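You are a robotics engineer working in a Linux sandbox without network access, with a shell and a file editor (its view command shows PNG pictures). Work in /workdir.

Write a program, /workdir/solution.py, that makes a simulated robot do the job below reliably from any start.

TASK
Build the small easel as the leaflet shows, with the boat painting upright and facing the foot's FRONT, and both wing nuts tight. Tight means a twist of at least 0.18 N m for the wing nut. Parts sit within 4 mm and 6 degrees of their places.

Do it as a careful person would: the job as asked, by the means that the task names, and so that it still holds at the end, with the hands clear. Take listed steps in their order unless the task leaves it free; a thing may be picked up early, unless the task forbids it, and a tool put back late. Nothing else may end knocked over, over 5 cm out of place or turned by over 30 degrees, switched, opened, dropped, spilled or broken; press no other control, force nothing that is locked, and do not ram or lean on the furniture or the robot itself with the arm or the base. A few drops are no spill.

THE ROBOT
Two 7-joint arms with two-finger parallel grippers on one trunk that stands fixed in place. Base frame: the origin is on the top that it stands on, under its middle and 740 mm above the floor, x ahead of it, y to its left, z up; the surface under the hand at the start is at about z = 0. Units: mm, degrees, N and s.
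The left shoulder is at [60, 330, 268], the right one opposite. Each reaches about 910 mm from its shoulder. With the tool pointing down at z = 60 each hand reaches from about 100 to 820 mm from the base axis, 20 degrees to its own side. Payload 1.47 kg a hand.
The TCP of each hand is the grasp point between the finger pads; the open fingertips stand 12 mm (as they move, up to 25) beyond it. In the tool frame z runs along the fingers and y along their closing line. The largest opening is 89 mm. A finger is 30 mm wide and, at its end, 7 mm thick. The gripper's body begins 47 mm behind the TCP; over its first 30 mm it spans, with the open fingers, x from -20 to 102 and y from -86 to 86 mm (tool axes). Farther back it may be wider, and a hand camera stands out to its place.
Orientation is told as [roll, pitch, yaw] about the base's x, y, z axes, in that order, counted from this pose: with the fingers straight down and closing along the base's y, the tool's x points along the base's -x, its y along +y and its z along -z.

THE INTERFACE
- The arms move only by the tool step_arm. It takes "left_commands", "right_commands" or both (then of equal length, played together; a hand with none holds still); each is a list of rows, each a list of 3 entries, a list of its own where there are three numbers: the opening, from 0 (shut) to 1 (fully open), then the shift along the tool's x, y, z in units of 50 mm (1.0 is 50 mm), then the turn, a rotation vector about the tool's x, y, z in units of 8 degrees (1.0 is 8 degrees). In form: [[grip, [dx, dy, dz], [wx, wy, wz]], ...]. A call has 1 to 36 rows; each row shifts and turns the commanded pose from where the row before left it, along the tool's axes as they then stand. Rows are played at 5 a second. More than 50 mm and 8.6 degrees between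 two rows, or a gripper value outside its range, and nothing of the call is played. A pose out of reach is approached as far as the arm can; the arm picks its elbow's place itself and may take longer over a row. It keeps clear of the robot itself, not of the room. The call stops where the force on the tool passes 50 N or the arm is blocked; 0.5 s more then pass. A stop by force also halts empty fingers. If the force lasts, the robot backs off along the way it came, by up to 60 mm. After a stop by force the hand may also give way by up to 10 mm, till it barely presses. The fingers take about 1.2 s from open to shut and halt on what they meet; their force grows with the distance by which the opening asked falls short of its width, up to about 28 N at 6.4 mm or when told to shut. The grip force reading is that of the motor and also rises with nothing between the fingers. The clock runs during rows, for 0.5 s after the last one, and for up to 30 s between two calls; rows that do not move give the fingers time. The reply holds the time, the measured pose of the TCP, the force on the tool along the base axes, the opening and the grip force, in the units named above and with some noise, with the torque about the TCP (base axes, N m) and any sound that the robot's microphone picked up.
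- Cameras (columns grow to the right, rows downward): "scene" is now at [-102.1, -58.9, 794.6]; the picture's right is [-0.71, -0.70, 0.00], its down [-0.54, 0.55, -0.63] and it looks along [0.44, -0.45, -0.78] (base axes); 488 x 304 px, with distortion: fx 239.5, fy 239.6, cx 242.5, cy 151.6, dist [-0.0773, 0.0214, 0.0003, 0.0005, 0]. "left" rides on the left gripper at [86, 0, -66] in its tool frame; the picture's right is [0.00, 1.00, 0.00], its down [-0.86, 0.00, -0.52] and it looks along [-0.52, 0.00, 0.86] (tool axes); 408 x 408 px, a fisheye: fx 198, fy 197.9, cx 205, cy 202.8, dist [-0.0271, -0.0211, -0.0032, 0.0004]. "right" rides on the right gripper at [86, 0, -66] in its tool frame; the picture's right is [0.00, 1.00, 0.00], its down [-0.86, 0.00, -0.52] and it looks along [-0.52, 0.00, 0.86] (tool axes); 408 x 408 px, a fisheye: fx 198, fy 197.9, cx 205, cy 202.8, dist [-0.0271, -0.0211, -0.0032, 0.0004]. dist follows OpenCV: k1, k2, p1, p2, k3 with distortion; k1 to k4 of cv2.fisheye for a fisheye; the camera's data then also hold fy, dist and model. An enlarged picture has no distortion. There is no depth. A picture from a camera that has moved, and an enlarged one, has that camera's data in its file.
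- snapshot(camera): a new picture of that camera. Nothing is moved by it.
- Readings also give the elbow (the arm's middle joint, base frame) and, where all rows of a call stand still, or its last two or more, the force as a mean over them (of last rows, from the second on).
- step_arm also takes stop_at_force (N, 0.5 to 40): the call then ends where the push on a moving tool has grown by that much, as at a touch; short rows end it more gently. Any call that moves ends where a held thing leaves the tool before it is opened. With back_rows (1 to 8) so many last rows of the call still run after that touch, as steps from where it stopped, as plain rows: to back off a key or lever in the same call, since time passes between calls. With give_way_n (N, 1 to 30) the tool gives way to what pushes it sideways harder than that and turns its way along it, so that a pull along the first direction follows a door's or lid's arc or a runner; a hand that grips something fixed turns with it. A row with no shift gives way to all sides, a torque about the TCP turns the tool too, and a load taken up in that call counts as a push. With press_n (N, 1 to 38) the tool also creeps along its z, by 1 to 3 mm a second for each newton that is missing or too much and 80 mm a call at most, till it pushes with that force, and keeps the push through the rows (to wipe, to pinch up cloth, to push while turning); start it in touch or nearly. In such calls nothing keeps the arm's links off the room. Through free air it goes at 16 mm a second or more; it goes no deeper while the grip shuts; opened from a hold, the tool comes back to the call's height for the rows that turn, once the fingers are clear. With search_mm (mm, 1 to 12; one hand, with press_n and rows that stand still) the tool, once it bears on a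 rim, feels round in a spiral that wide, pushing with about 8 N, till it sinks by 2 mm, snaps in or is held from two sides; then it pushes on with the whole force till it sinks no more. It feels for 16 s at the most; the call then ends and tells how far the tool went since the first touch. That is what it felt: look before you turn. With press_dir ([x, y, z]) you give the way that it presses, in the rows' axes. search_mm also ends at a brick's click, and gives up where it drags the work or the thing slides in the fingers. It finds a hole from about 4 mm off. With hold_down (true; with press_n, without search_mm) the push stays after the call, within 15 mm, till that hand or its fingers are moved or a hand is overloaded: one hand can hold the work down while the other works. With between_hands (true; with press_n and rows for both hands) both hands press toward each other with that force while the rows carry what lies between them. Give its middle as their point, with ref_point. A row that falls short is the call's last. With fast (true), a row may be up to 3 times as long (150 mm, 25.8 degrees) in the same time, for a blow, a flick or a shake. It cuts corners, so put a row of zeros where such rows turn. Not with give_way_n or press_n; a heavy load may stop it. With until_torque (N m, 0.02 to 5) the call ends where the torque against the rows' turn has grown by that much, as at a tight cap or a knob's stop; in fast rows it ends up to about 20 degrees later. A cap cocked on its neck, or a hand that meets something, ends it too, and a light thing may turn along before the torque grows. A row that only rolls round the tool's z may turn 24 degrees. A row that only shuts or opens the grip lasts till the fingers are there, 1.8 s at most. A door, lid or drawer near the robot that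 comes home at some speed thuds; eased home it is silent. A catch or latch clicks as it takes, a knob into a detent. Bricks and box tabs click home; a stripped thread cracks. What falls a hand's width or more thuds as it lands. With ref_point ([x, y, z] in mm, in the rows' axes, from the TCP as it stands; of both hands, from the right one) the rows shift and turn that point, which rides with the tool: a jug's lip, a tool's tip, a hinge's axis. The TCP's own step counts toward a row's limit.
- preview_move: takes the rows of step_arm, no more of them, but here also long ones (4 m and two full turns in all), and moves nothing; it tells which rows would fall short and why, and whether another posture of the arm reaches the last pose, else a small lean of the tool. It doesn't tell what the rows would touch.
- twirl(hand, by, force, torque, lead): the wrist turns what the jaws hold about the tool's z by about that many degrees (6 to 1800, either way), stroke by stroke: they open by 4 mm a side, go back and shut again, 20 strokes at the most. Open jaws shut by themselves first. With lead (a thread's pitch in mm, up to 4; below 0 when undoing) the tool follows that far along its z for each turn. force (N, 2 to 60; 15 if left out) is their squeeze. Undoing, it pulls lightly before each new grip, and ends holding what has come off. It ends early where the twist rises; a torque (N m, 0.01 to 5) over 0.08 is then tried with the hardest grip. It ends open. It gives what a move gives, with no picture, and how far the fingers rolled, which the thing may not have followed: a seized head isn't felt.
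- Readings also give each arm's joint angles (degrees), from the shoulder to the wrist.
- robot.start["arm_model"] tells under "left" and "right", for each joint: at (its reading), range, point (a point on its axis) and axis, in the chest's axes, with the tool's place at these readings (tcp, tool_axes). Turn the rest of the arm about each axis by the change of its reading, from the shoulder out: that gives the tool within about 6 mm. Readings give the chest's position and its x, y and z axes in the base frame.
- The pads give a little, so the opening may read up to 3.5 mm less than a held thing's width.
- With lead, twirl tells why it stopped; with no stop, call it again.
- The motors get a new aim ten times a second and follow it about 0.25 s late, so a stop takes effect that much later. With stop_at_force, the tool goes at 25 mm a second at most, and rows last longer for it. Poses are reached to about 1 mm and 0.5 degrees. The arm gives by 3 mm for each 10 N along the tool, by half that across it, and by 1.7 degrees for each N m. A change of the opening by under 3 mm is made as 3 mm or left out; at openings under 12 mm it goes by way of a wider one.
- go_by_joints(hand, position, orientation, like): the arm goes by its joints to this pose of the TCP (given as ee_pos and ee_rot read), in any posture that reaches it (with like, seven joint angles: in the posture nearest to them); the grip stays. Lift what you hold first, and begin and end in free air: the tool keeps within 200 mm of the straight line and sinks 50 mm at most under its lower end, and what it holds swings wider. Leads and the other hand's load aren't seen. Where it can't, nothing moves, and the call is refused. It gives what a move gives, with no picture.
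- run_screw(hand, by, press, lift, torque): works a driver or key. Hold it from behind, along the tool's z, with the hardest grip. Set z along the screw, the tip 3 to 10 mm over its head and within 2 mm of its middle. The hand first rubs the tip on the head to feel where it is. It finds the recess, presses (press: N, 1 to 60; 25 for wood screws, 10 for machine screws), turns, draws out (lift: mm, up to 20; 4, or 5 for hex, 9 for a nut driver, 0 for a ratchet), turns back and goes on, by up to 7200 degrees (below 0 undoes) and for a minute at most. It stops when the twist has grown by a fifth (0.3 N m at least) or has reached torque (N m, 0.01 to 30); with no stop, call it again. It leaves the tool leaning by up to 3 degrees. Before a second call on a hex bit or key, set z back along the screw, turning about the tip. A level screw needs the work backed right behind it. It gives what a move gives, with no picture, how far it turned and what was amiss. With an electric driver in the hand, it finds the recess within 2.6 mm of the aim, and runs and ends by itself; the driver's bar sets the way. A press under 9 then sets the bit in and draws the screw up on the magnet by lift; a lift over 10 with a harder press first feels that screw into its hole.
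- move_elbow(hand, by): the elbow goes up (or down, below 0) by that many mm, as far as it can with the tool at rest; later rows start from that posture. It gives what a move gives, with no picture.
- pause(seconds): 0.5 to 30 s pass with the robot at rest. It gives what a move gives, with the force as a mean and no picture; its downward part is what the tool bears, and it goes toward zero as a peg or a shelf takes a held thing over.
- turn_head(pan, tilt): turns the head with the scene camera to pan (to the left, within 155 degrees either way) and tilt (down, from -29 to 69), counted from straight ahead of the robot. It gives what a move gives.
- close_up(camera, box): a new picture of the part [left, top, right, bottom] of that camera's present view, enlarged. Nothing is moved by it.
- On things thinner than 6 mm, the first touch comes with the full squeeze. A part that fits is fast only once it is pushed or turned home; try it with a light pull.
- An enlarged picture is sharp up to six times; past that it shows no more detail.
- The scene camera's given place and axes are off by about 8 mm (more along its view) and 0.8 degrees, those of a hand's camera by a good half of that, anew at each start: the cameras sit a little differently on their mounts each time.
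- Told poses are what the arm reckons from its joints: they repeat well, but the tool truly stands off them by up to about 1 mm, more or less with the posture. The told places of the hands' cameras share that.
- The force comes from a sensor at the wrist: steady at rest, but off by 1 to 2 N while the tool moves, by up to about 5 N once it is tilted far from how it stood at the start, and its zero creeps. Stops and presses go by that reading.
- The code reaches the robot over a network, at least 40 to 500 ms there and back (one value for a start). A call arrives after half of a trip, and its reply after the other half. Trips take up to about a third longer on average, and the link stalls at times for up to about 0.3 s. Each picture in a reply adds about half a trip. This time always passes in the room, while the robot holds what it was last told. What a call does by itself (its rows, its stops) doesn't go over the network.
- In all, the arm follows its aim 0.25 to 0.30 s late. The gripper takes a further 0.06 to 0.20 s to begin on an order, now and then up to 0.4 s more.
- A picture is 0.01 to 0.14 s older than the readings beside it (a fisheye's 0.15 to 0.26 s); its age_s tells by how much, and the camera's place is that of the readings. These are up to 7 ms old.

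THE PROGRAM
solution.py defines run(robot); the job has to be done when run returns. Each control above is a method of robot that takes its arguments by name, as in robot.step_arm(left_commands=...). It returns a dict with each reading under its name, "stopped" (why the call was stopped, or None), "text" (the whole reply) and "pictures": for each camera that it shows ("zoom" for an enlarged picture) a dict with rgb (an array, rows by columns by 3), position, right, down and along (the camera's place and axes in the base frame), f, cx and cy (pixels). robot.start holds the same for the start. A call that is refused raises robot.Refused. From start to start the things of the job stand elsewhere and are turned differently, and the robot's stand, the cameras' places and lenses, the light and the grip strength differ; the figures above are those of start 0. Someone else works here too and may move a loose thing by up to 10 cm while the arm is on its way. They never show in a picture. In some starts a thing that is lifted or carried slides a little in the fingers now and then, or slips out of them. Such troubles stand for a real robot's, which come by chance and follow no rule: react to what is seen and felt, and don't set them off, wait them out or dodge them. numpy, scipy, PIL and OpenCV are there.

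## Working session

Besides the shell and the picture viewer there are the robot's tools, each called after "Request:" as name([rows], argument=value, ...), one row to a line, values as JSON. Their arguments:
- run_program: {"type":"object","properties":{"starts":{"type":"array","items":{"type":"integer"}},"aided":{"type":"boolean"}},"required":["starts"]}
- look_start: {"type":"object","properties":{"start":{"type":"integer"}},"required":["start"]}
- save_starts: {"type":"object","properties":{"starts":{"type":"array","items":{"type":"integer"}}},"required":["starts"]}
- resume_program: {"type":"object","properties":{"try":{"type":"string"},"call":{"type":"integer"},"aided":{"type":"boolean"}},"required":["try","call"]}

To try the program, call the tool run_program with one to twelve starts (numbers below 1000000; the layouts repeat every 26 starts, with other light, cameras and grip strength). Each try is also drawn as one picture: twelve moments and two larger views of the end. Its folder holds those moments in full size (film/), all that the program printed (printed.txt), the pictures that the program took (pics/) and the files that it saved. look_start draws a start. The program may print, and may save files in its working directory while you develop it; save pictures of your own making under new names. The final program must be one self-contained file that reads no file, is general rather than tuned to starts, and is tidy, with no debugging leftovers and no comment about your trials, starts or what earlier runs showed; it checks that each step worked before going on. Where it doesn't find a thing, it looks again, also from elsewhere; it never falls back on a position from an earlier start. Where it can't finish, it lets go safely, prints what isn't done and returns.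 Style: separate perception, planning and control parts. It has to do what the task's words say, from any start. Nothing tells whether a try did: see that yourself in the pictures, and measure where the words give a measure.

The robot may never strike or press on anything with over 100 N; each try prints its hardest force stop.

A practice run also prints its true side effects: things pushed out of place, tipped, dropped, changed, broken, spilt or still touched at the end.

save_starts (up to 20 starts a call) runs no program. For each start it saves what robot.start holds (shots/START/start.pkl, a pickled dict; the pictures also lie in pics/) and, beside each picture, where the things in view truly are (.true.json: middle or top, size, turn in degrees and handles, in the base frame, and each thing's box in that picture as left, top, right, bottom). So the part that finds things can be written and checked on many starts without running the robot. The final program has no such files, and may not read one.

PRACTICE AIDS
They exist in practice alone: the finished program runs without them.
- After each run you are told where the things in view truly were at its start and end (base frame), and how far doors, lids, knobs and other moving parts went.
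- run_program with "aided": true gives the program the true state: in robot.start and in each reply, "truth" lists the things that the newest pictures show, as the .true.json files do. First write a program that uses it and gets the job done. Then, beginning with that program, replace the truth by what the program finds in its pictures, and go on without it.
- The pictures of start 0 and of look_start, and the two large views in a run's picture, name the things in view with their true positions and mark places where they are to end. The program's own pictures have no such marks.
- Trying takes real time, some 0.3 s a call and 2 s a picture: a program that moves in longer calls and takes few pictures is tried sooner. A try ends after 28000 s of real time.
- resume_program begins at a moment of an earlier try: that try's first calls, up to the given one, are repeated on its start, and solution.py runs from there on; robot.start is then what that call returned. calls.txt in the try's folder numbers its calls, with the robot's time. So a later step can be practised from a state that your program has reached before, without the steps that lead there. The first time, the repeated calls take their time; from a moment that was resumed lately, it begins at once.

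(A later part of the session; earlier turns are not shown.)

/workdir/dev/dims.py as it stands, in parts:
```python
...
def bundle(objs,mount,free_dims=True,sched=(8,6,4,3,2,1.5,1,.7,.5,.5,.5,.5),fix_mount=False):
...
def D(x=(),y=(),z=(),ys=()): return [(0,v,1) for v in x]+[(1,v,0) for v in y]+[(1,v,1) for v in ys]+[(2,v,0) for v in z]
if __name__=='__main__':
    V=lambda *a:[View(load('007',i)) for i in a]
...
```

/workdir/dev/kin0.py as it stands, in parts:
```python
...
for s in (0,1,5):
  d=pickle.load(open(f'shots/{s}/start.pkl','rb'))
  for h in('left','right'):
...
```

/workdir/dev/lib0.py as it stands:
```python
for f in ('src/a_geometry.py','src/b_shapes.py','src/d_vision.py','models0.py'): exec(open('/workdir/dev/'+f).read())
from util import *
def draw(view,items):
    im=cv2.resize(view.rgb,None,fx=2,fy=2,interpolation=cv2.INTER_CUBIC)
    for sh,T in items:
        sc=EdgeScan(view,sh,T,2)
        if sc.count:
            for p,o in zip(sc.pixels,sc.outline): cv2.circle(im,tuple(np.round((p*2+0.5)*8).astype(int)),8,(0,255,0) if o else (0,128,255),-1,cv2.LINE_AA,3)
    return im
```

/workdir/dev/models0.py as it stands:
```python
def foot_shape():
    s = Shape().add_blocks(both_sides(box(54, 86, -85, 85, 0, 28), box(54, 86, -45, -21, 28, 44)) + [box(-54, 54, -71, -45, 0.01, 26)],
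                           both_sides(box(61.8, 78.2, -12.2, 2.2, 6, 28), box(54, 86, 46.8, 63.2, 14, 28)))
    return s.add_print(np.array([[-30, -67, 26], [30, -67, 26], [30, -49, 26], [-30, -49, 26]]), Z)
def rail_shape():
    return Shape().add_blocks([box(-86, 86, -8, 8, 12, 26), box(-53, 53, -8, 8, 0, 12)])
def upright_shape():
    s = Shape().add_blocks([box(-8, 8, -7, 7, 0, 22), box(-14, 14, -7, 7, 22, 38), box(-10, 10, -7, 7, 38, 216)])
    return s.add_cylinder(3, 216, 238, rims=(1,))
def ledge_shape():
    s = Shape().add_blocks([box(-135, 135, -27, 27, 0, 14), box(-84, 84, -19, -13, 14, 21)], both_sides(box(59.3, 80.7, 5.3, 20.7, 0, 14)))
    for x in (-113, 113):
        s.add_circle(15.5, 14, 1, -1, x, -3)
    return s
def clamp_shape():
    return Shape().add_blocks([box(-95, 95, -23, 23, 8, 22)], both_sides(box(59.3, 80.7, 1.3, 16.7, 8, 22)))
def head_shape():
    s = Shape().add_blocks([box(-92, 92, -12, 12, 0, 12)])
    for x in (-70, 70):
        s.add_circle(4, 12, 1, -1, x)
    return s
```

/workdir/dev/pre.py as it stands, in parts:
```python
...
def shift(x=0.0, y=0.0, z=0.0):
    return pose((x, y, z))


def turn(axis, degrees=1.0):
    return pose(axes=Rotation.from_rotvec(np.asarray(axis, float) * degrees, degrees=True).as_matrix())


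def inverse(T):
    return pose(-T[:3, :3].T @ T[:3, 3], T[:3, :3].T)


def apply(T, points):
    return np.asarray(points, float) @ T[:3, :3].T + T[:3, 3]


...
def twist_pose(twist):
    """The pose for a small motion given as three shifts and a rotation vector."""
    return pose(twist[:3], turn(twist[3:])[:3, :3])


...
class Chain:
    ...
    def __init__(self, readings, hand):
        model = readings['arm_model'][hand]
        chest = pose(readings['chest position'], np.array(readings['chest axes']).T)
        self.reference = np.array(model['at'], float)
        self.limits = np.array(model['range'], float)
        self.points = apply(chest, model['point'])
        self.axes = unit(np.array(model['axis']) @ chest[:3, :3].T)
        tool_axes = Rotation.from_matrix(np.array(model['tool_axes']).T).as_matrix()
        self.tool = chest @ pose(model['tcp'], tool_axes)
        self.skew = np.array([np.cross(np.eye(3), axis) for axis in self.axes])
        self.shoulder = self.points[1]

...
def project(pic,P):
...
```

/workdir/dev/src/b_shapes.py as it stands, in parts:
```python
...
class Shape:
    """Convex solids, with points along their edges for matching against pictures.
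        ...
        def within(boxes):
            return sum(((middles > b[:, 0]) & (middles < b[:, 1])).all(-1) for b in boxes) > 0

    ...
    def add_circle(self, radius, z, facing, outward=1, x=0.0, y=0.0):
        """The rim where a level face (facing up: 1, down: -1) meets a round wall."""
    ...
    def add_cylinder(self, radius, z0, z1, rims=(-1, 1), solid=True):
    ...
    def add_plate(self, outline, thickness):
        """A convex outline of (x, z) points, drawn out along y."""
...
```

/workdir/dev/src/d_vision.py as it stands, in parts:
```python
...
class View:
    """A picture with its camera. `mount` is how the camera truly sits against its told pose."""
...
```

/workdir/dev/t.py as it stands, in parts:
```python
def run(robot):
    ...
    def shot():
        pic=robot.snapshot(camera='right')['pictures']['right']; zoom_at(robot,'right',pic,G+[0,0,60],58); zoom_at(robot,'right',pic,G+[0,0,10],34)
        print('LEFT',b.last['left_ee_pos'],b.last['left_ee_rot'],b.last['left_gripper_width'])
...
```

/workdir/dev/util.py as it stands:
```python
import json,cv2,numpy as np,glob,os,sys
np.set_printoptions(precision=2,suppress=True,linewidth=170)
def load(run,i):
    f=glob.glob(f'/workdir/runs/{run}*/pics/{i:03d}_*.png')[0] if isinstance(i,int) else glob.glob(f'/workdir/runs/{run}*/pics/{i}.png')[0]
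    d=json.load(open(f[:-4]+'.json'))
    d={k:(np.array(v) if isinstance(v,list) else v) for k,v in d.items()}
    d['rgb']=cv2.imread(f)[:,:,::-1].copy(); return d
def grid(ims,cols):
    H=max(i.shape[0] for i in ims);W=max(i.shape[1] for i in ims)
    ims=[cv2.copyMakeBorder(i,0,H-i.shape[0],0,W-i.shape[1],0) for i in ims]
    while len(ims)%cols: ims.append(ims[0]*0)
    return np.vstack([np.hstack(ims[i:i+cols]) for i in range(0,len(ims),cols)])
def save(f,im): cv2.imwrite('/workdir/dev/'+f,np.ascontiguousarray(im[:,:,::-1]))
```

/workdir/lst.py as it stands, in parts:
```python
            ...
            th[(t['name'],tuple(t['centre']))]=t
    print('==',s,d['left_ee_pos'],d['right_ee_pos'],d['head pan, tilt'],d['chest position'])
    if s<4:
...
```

View /workdir/dev/m.png

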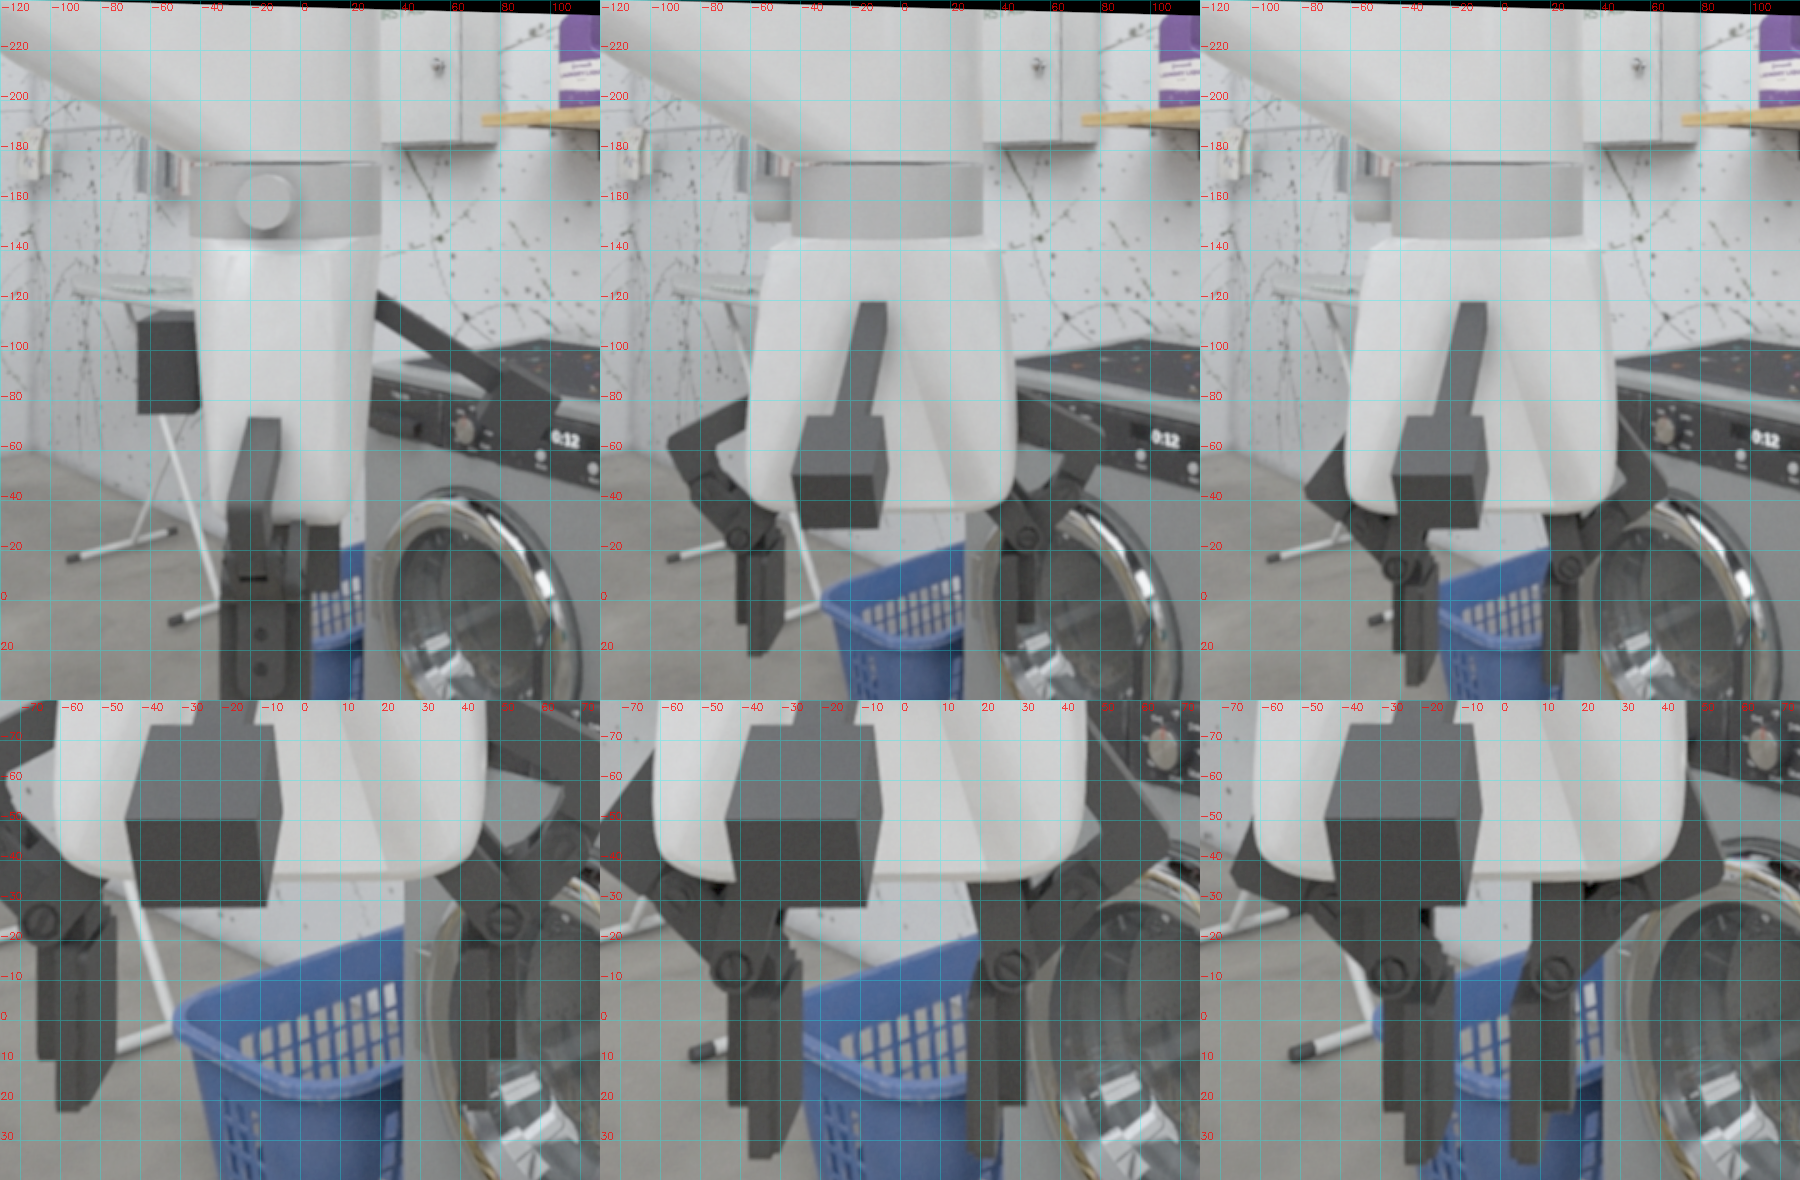

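```bash
cd /workdir; python3 - <<'E'
import pickle,sys
sys.path.insert(0,'dev')
from util import *
ims=[]
for s in range(2,22):
    d=pickle.load(open(f'shots/{s}/start.pkl','rb')); im=d['pictures']['scene']['rgb'].copy(); cv2.putText(im,str(s),(5,20),0,0.6,(255,0,0),2); ims.append(im)
    if s<6: print(d['pictures']['scene']['position'],d['head pan, tilt'],d['pictures']['right']['f'],d['pictures']['right']['rgb'].shape,im.shape)
save('m.png',grid(ims,4))
E
```

```text
[-89.   -3.1 781.8] [-2.5, 60.6] 198.0 (408, 408, 3) (304, 488, 3)
[-83.  -23.6 792. ] [-17.0, 52.9] 198.0 (408, 408, 3) (304, 488, 3)
[-86.2  -8.  784.7] [-6.2, 58.2] 198.0 (408, 408, 3) (304, 488, 3)
[-81.1  -8.9 790.6] [-6.4, 53.9] 198.0 (408, 408, 3) (304, 488, 3)
```

View /workdir/dev/m.png

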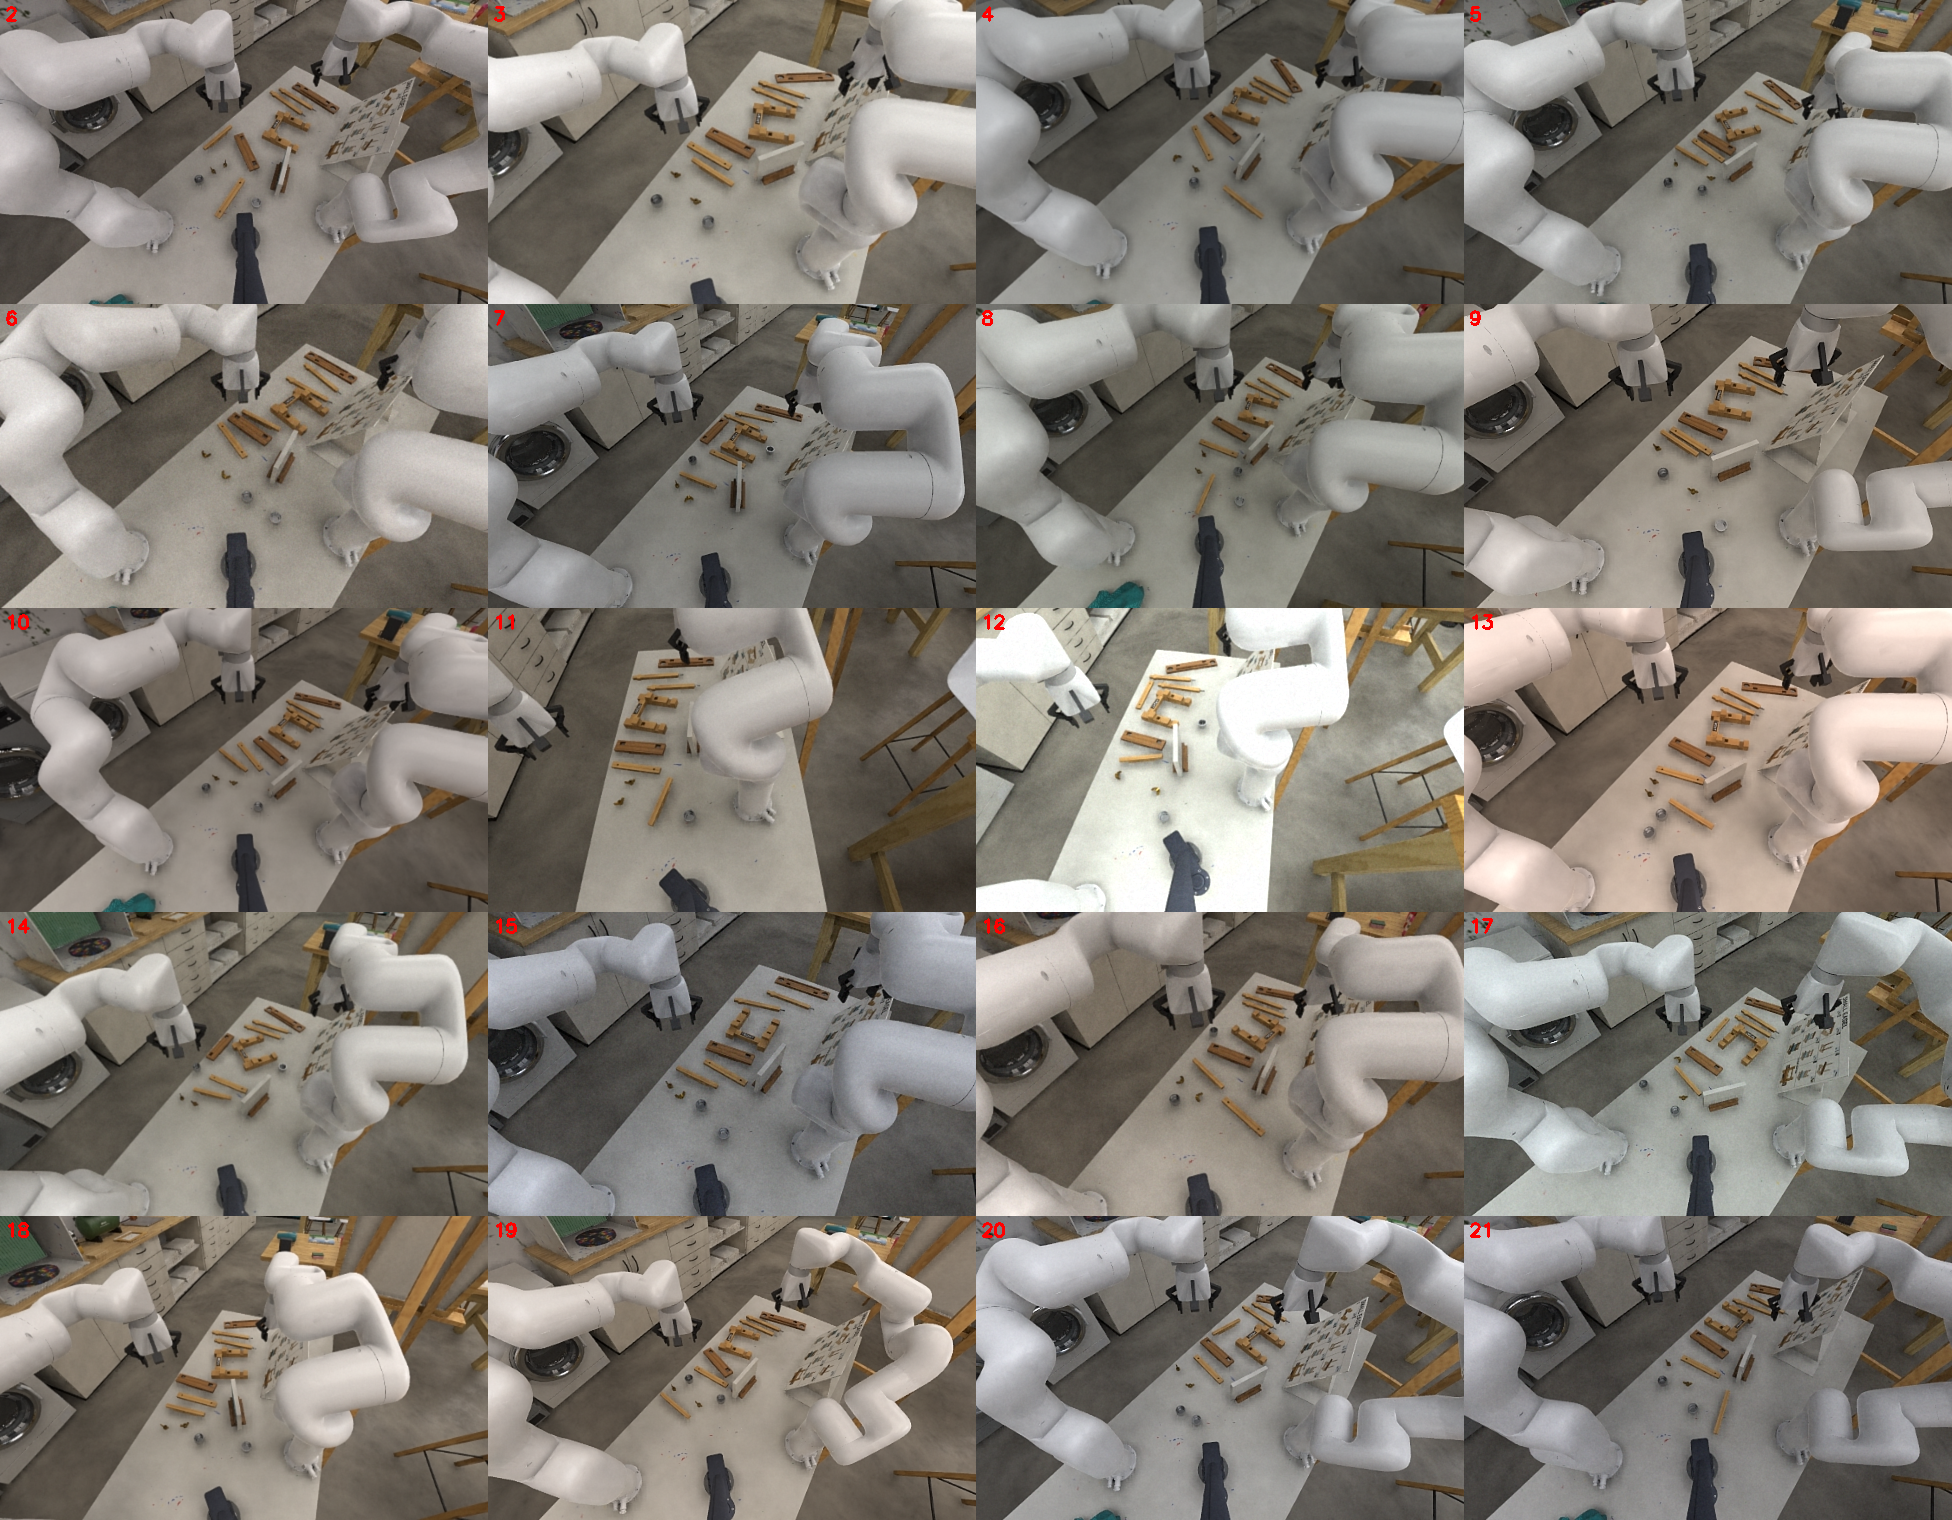

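```bash
cd /workdir/dev; cat > d2.py <<'E'
from dims import *
from scipy.optimize import least_squares
M=twist_pose(np.array([2.82,-1.59,0.37,0.2,0.4,-0.01]))
TL=shift(395,-489)@turn(Z,136)
def rect(views,T,xr,zr,s=2.2,g=20):
    A,B=np.meshgrid(np.arange(xr[0],xr[1],1/s),np.arange(zr[1],zr[0],-1/s))
    P=apply(T,np.c_[A.ravel(),np.zeros(A.size),B.ravel()]); out=np.zeros(A.shape+(3,),np.uint8)
    for v in views:
        uv=v.project(P).reshape(A.shape+(2,)).astype(np.float32); m=v.within(uv,1)
        out[m]=cv2.remap(v.rgb,uv[...,0],uv[...,1],cv2.INTER_LINEAR)[m]
    o=out.copy()
    for x in range(int(np.ceil(xr[0]/g))*g,xr[1],g):
        u=int((x-xr[0])*s); cv2.line(o,(u,0),(u,9999),(0,255,255),1); cv2.putText(out,str(x),(u+1,10),0,0.33,(255,0,0),1)
    for y in range(int(np.ceil(zr[0]/g))*g,zr[1],g):
        v=int((zr[1]-y)*s); cv2.line(o,(0,v),(9999,v),(0,255,255),1); cv2.putText(out,str(y),(0,v-1),0,0.33,(255,0,0),1)
    return cv2.addWeighted(out,0.8,o,0.2,0)
def tri(obs):
    f=lambda p:np.concatenate([v.project(p[None])[0]-uv for v,uv in obs])
    r=least_squares(f,np.array([400,-480,100.])); return apply(inverse(TL),r.x),r.fun
if __name__=='__main__':
  a=[View(load('005',i),M) for i in range(5,13)]; b=[View(load('006',i),M) for i in range(4,16)]; sc=View(load('005',1))
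  # board corners read off the montages
  print(tri([(a[2],np.array([132,673-530])/1.3),(b[1],np.array([561-490,65])/1.2)]))
  print(tri([(a[4],np.array([1650-1268,681-530])/1.3),(b[4],np.array([398,562-490])/1.2),(sc,np.array([350,277])/1.3)]))
  print(tri([(b[11],np.array([1819-1470,1305-980])/1.2),(sc,np.array([112,336])/1.3)]))
  T=TL@shift(0,-96,2)@turn(X,-28)
  save('m.png',np.hstack([rect(b[:1]+b[1:],T,(-220,220),(-10,310)),rect(a,T,(-220,220),(-10,310))]))
E
python3 d2.py
```

```text
(array([-209.33,   56.43,  264.72]), array([-0.35,  0.24,  0.26, -0.18]))
(array([204.43,  44.04, 267.06]), array([-0.02,  4.63,  2.37,  1.07, 10.85, -3.03]))
(array([202.06, -99.96,   9.72]), array([ 1.2 ,  3.07, 11.6 ,  2.63]))
```

View /workdir/dev/m.png

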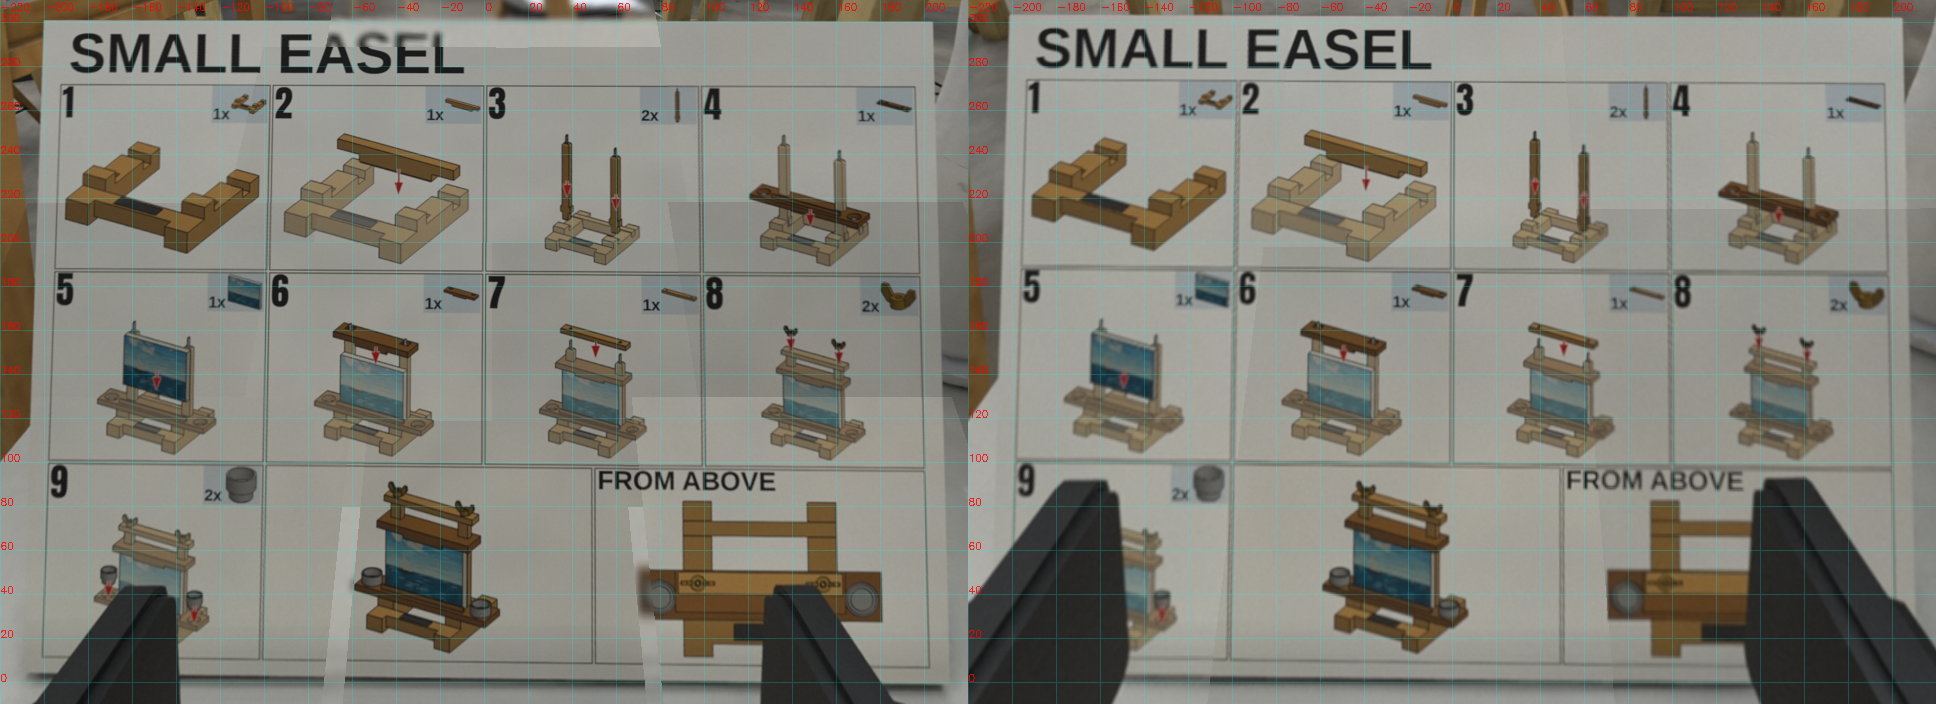

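```bash
cd /workdir/dev; cat >> models0.py <<'E'
WING=np.array([(6.6,10.4),(8,3),(11.5,3.4),(19,13.4),(18.3,21),(12.6,21)])
def nut_shape():
    s=Shape(1.2).add_cylinder(8.5,0,10.5).add_circle(3.1,10.5,1,-1).add_circle(4,0,-1,-1)
    for k in (1,-1): s.add_plate(WING*[k,1],4)
    return s
def cup_shape():
    return Shape().add_cylinder(18.5,12,32).add_cylinder(15,0,12,rims=(-1,)).add_circle(16,32,1,-1)
E
cat > d3.py <<'E'
from dims import *
V=lambda *a:[View(load('007',i)) for i in a]
P=lambda x,y,a:shift(x,y)@turn(Z,a)
objs=[dict(name='nut',shape=nut_shape(),T=P(263,156,-145),views=V(90,93,97)),
 dict(name='nut2',shape=nut_shape(),T=P(259,84,-137)@shift(z=8.5)@turn(X,90)@shift(z=-10.5),lock=(1,5),views=V(100,104,107)),
 dict(name='cup',shape=cup_shape(),T=P(146,152,0),lock=(2,3,4,5),views=V(111,115)),
 dict(name='rail',shape=rail_shape(),T=P(436,148,-39),views=V(80,81,85,86),dims=D((86,53),(),(12,26),(8,)))]
ims=[draw(v,[(o['shape'],o['T'])]) for o in objs for v in o['views']]
m=bundle(objs,np.eye(4),sched=(6,6,5,4,4,3,3,2,2,1.5,1,.7,.5,.5,.5,.5))
ims=[draw(v,[(o['shape'],o['T'])]) for o in objs for v in o['views']]
save('m.png',cv2.resize(grid(ims,4),None,fx=.6,fy=.6,interpolation=cv2.INTER_AREA))
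E
python3 d3.py
```

```text
rms 0.17702697441123033 n 1398 409.6767124586986 mount [-6.06  4.34 -6.73  0.09  2.29 -0.84]
nut [ 262.6   159.28   -0.      0.      0.   -148.68] {}
nut2 [ 262.89   76.36    8.77   19.29 -100.57 -123.52] {}
cup [151.06 155.42  -0.     0.    -0.    -0.  ] {}
rail [438.41 152.64   0.     0.     0.   -36.32] {'x86': 83.62, 'x53': 52.45, 'y8': 8.17, 'z12': 14.55, 'z26': 27.95}
```

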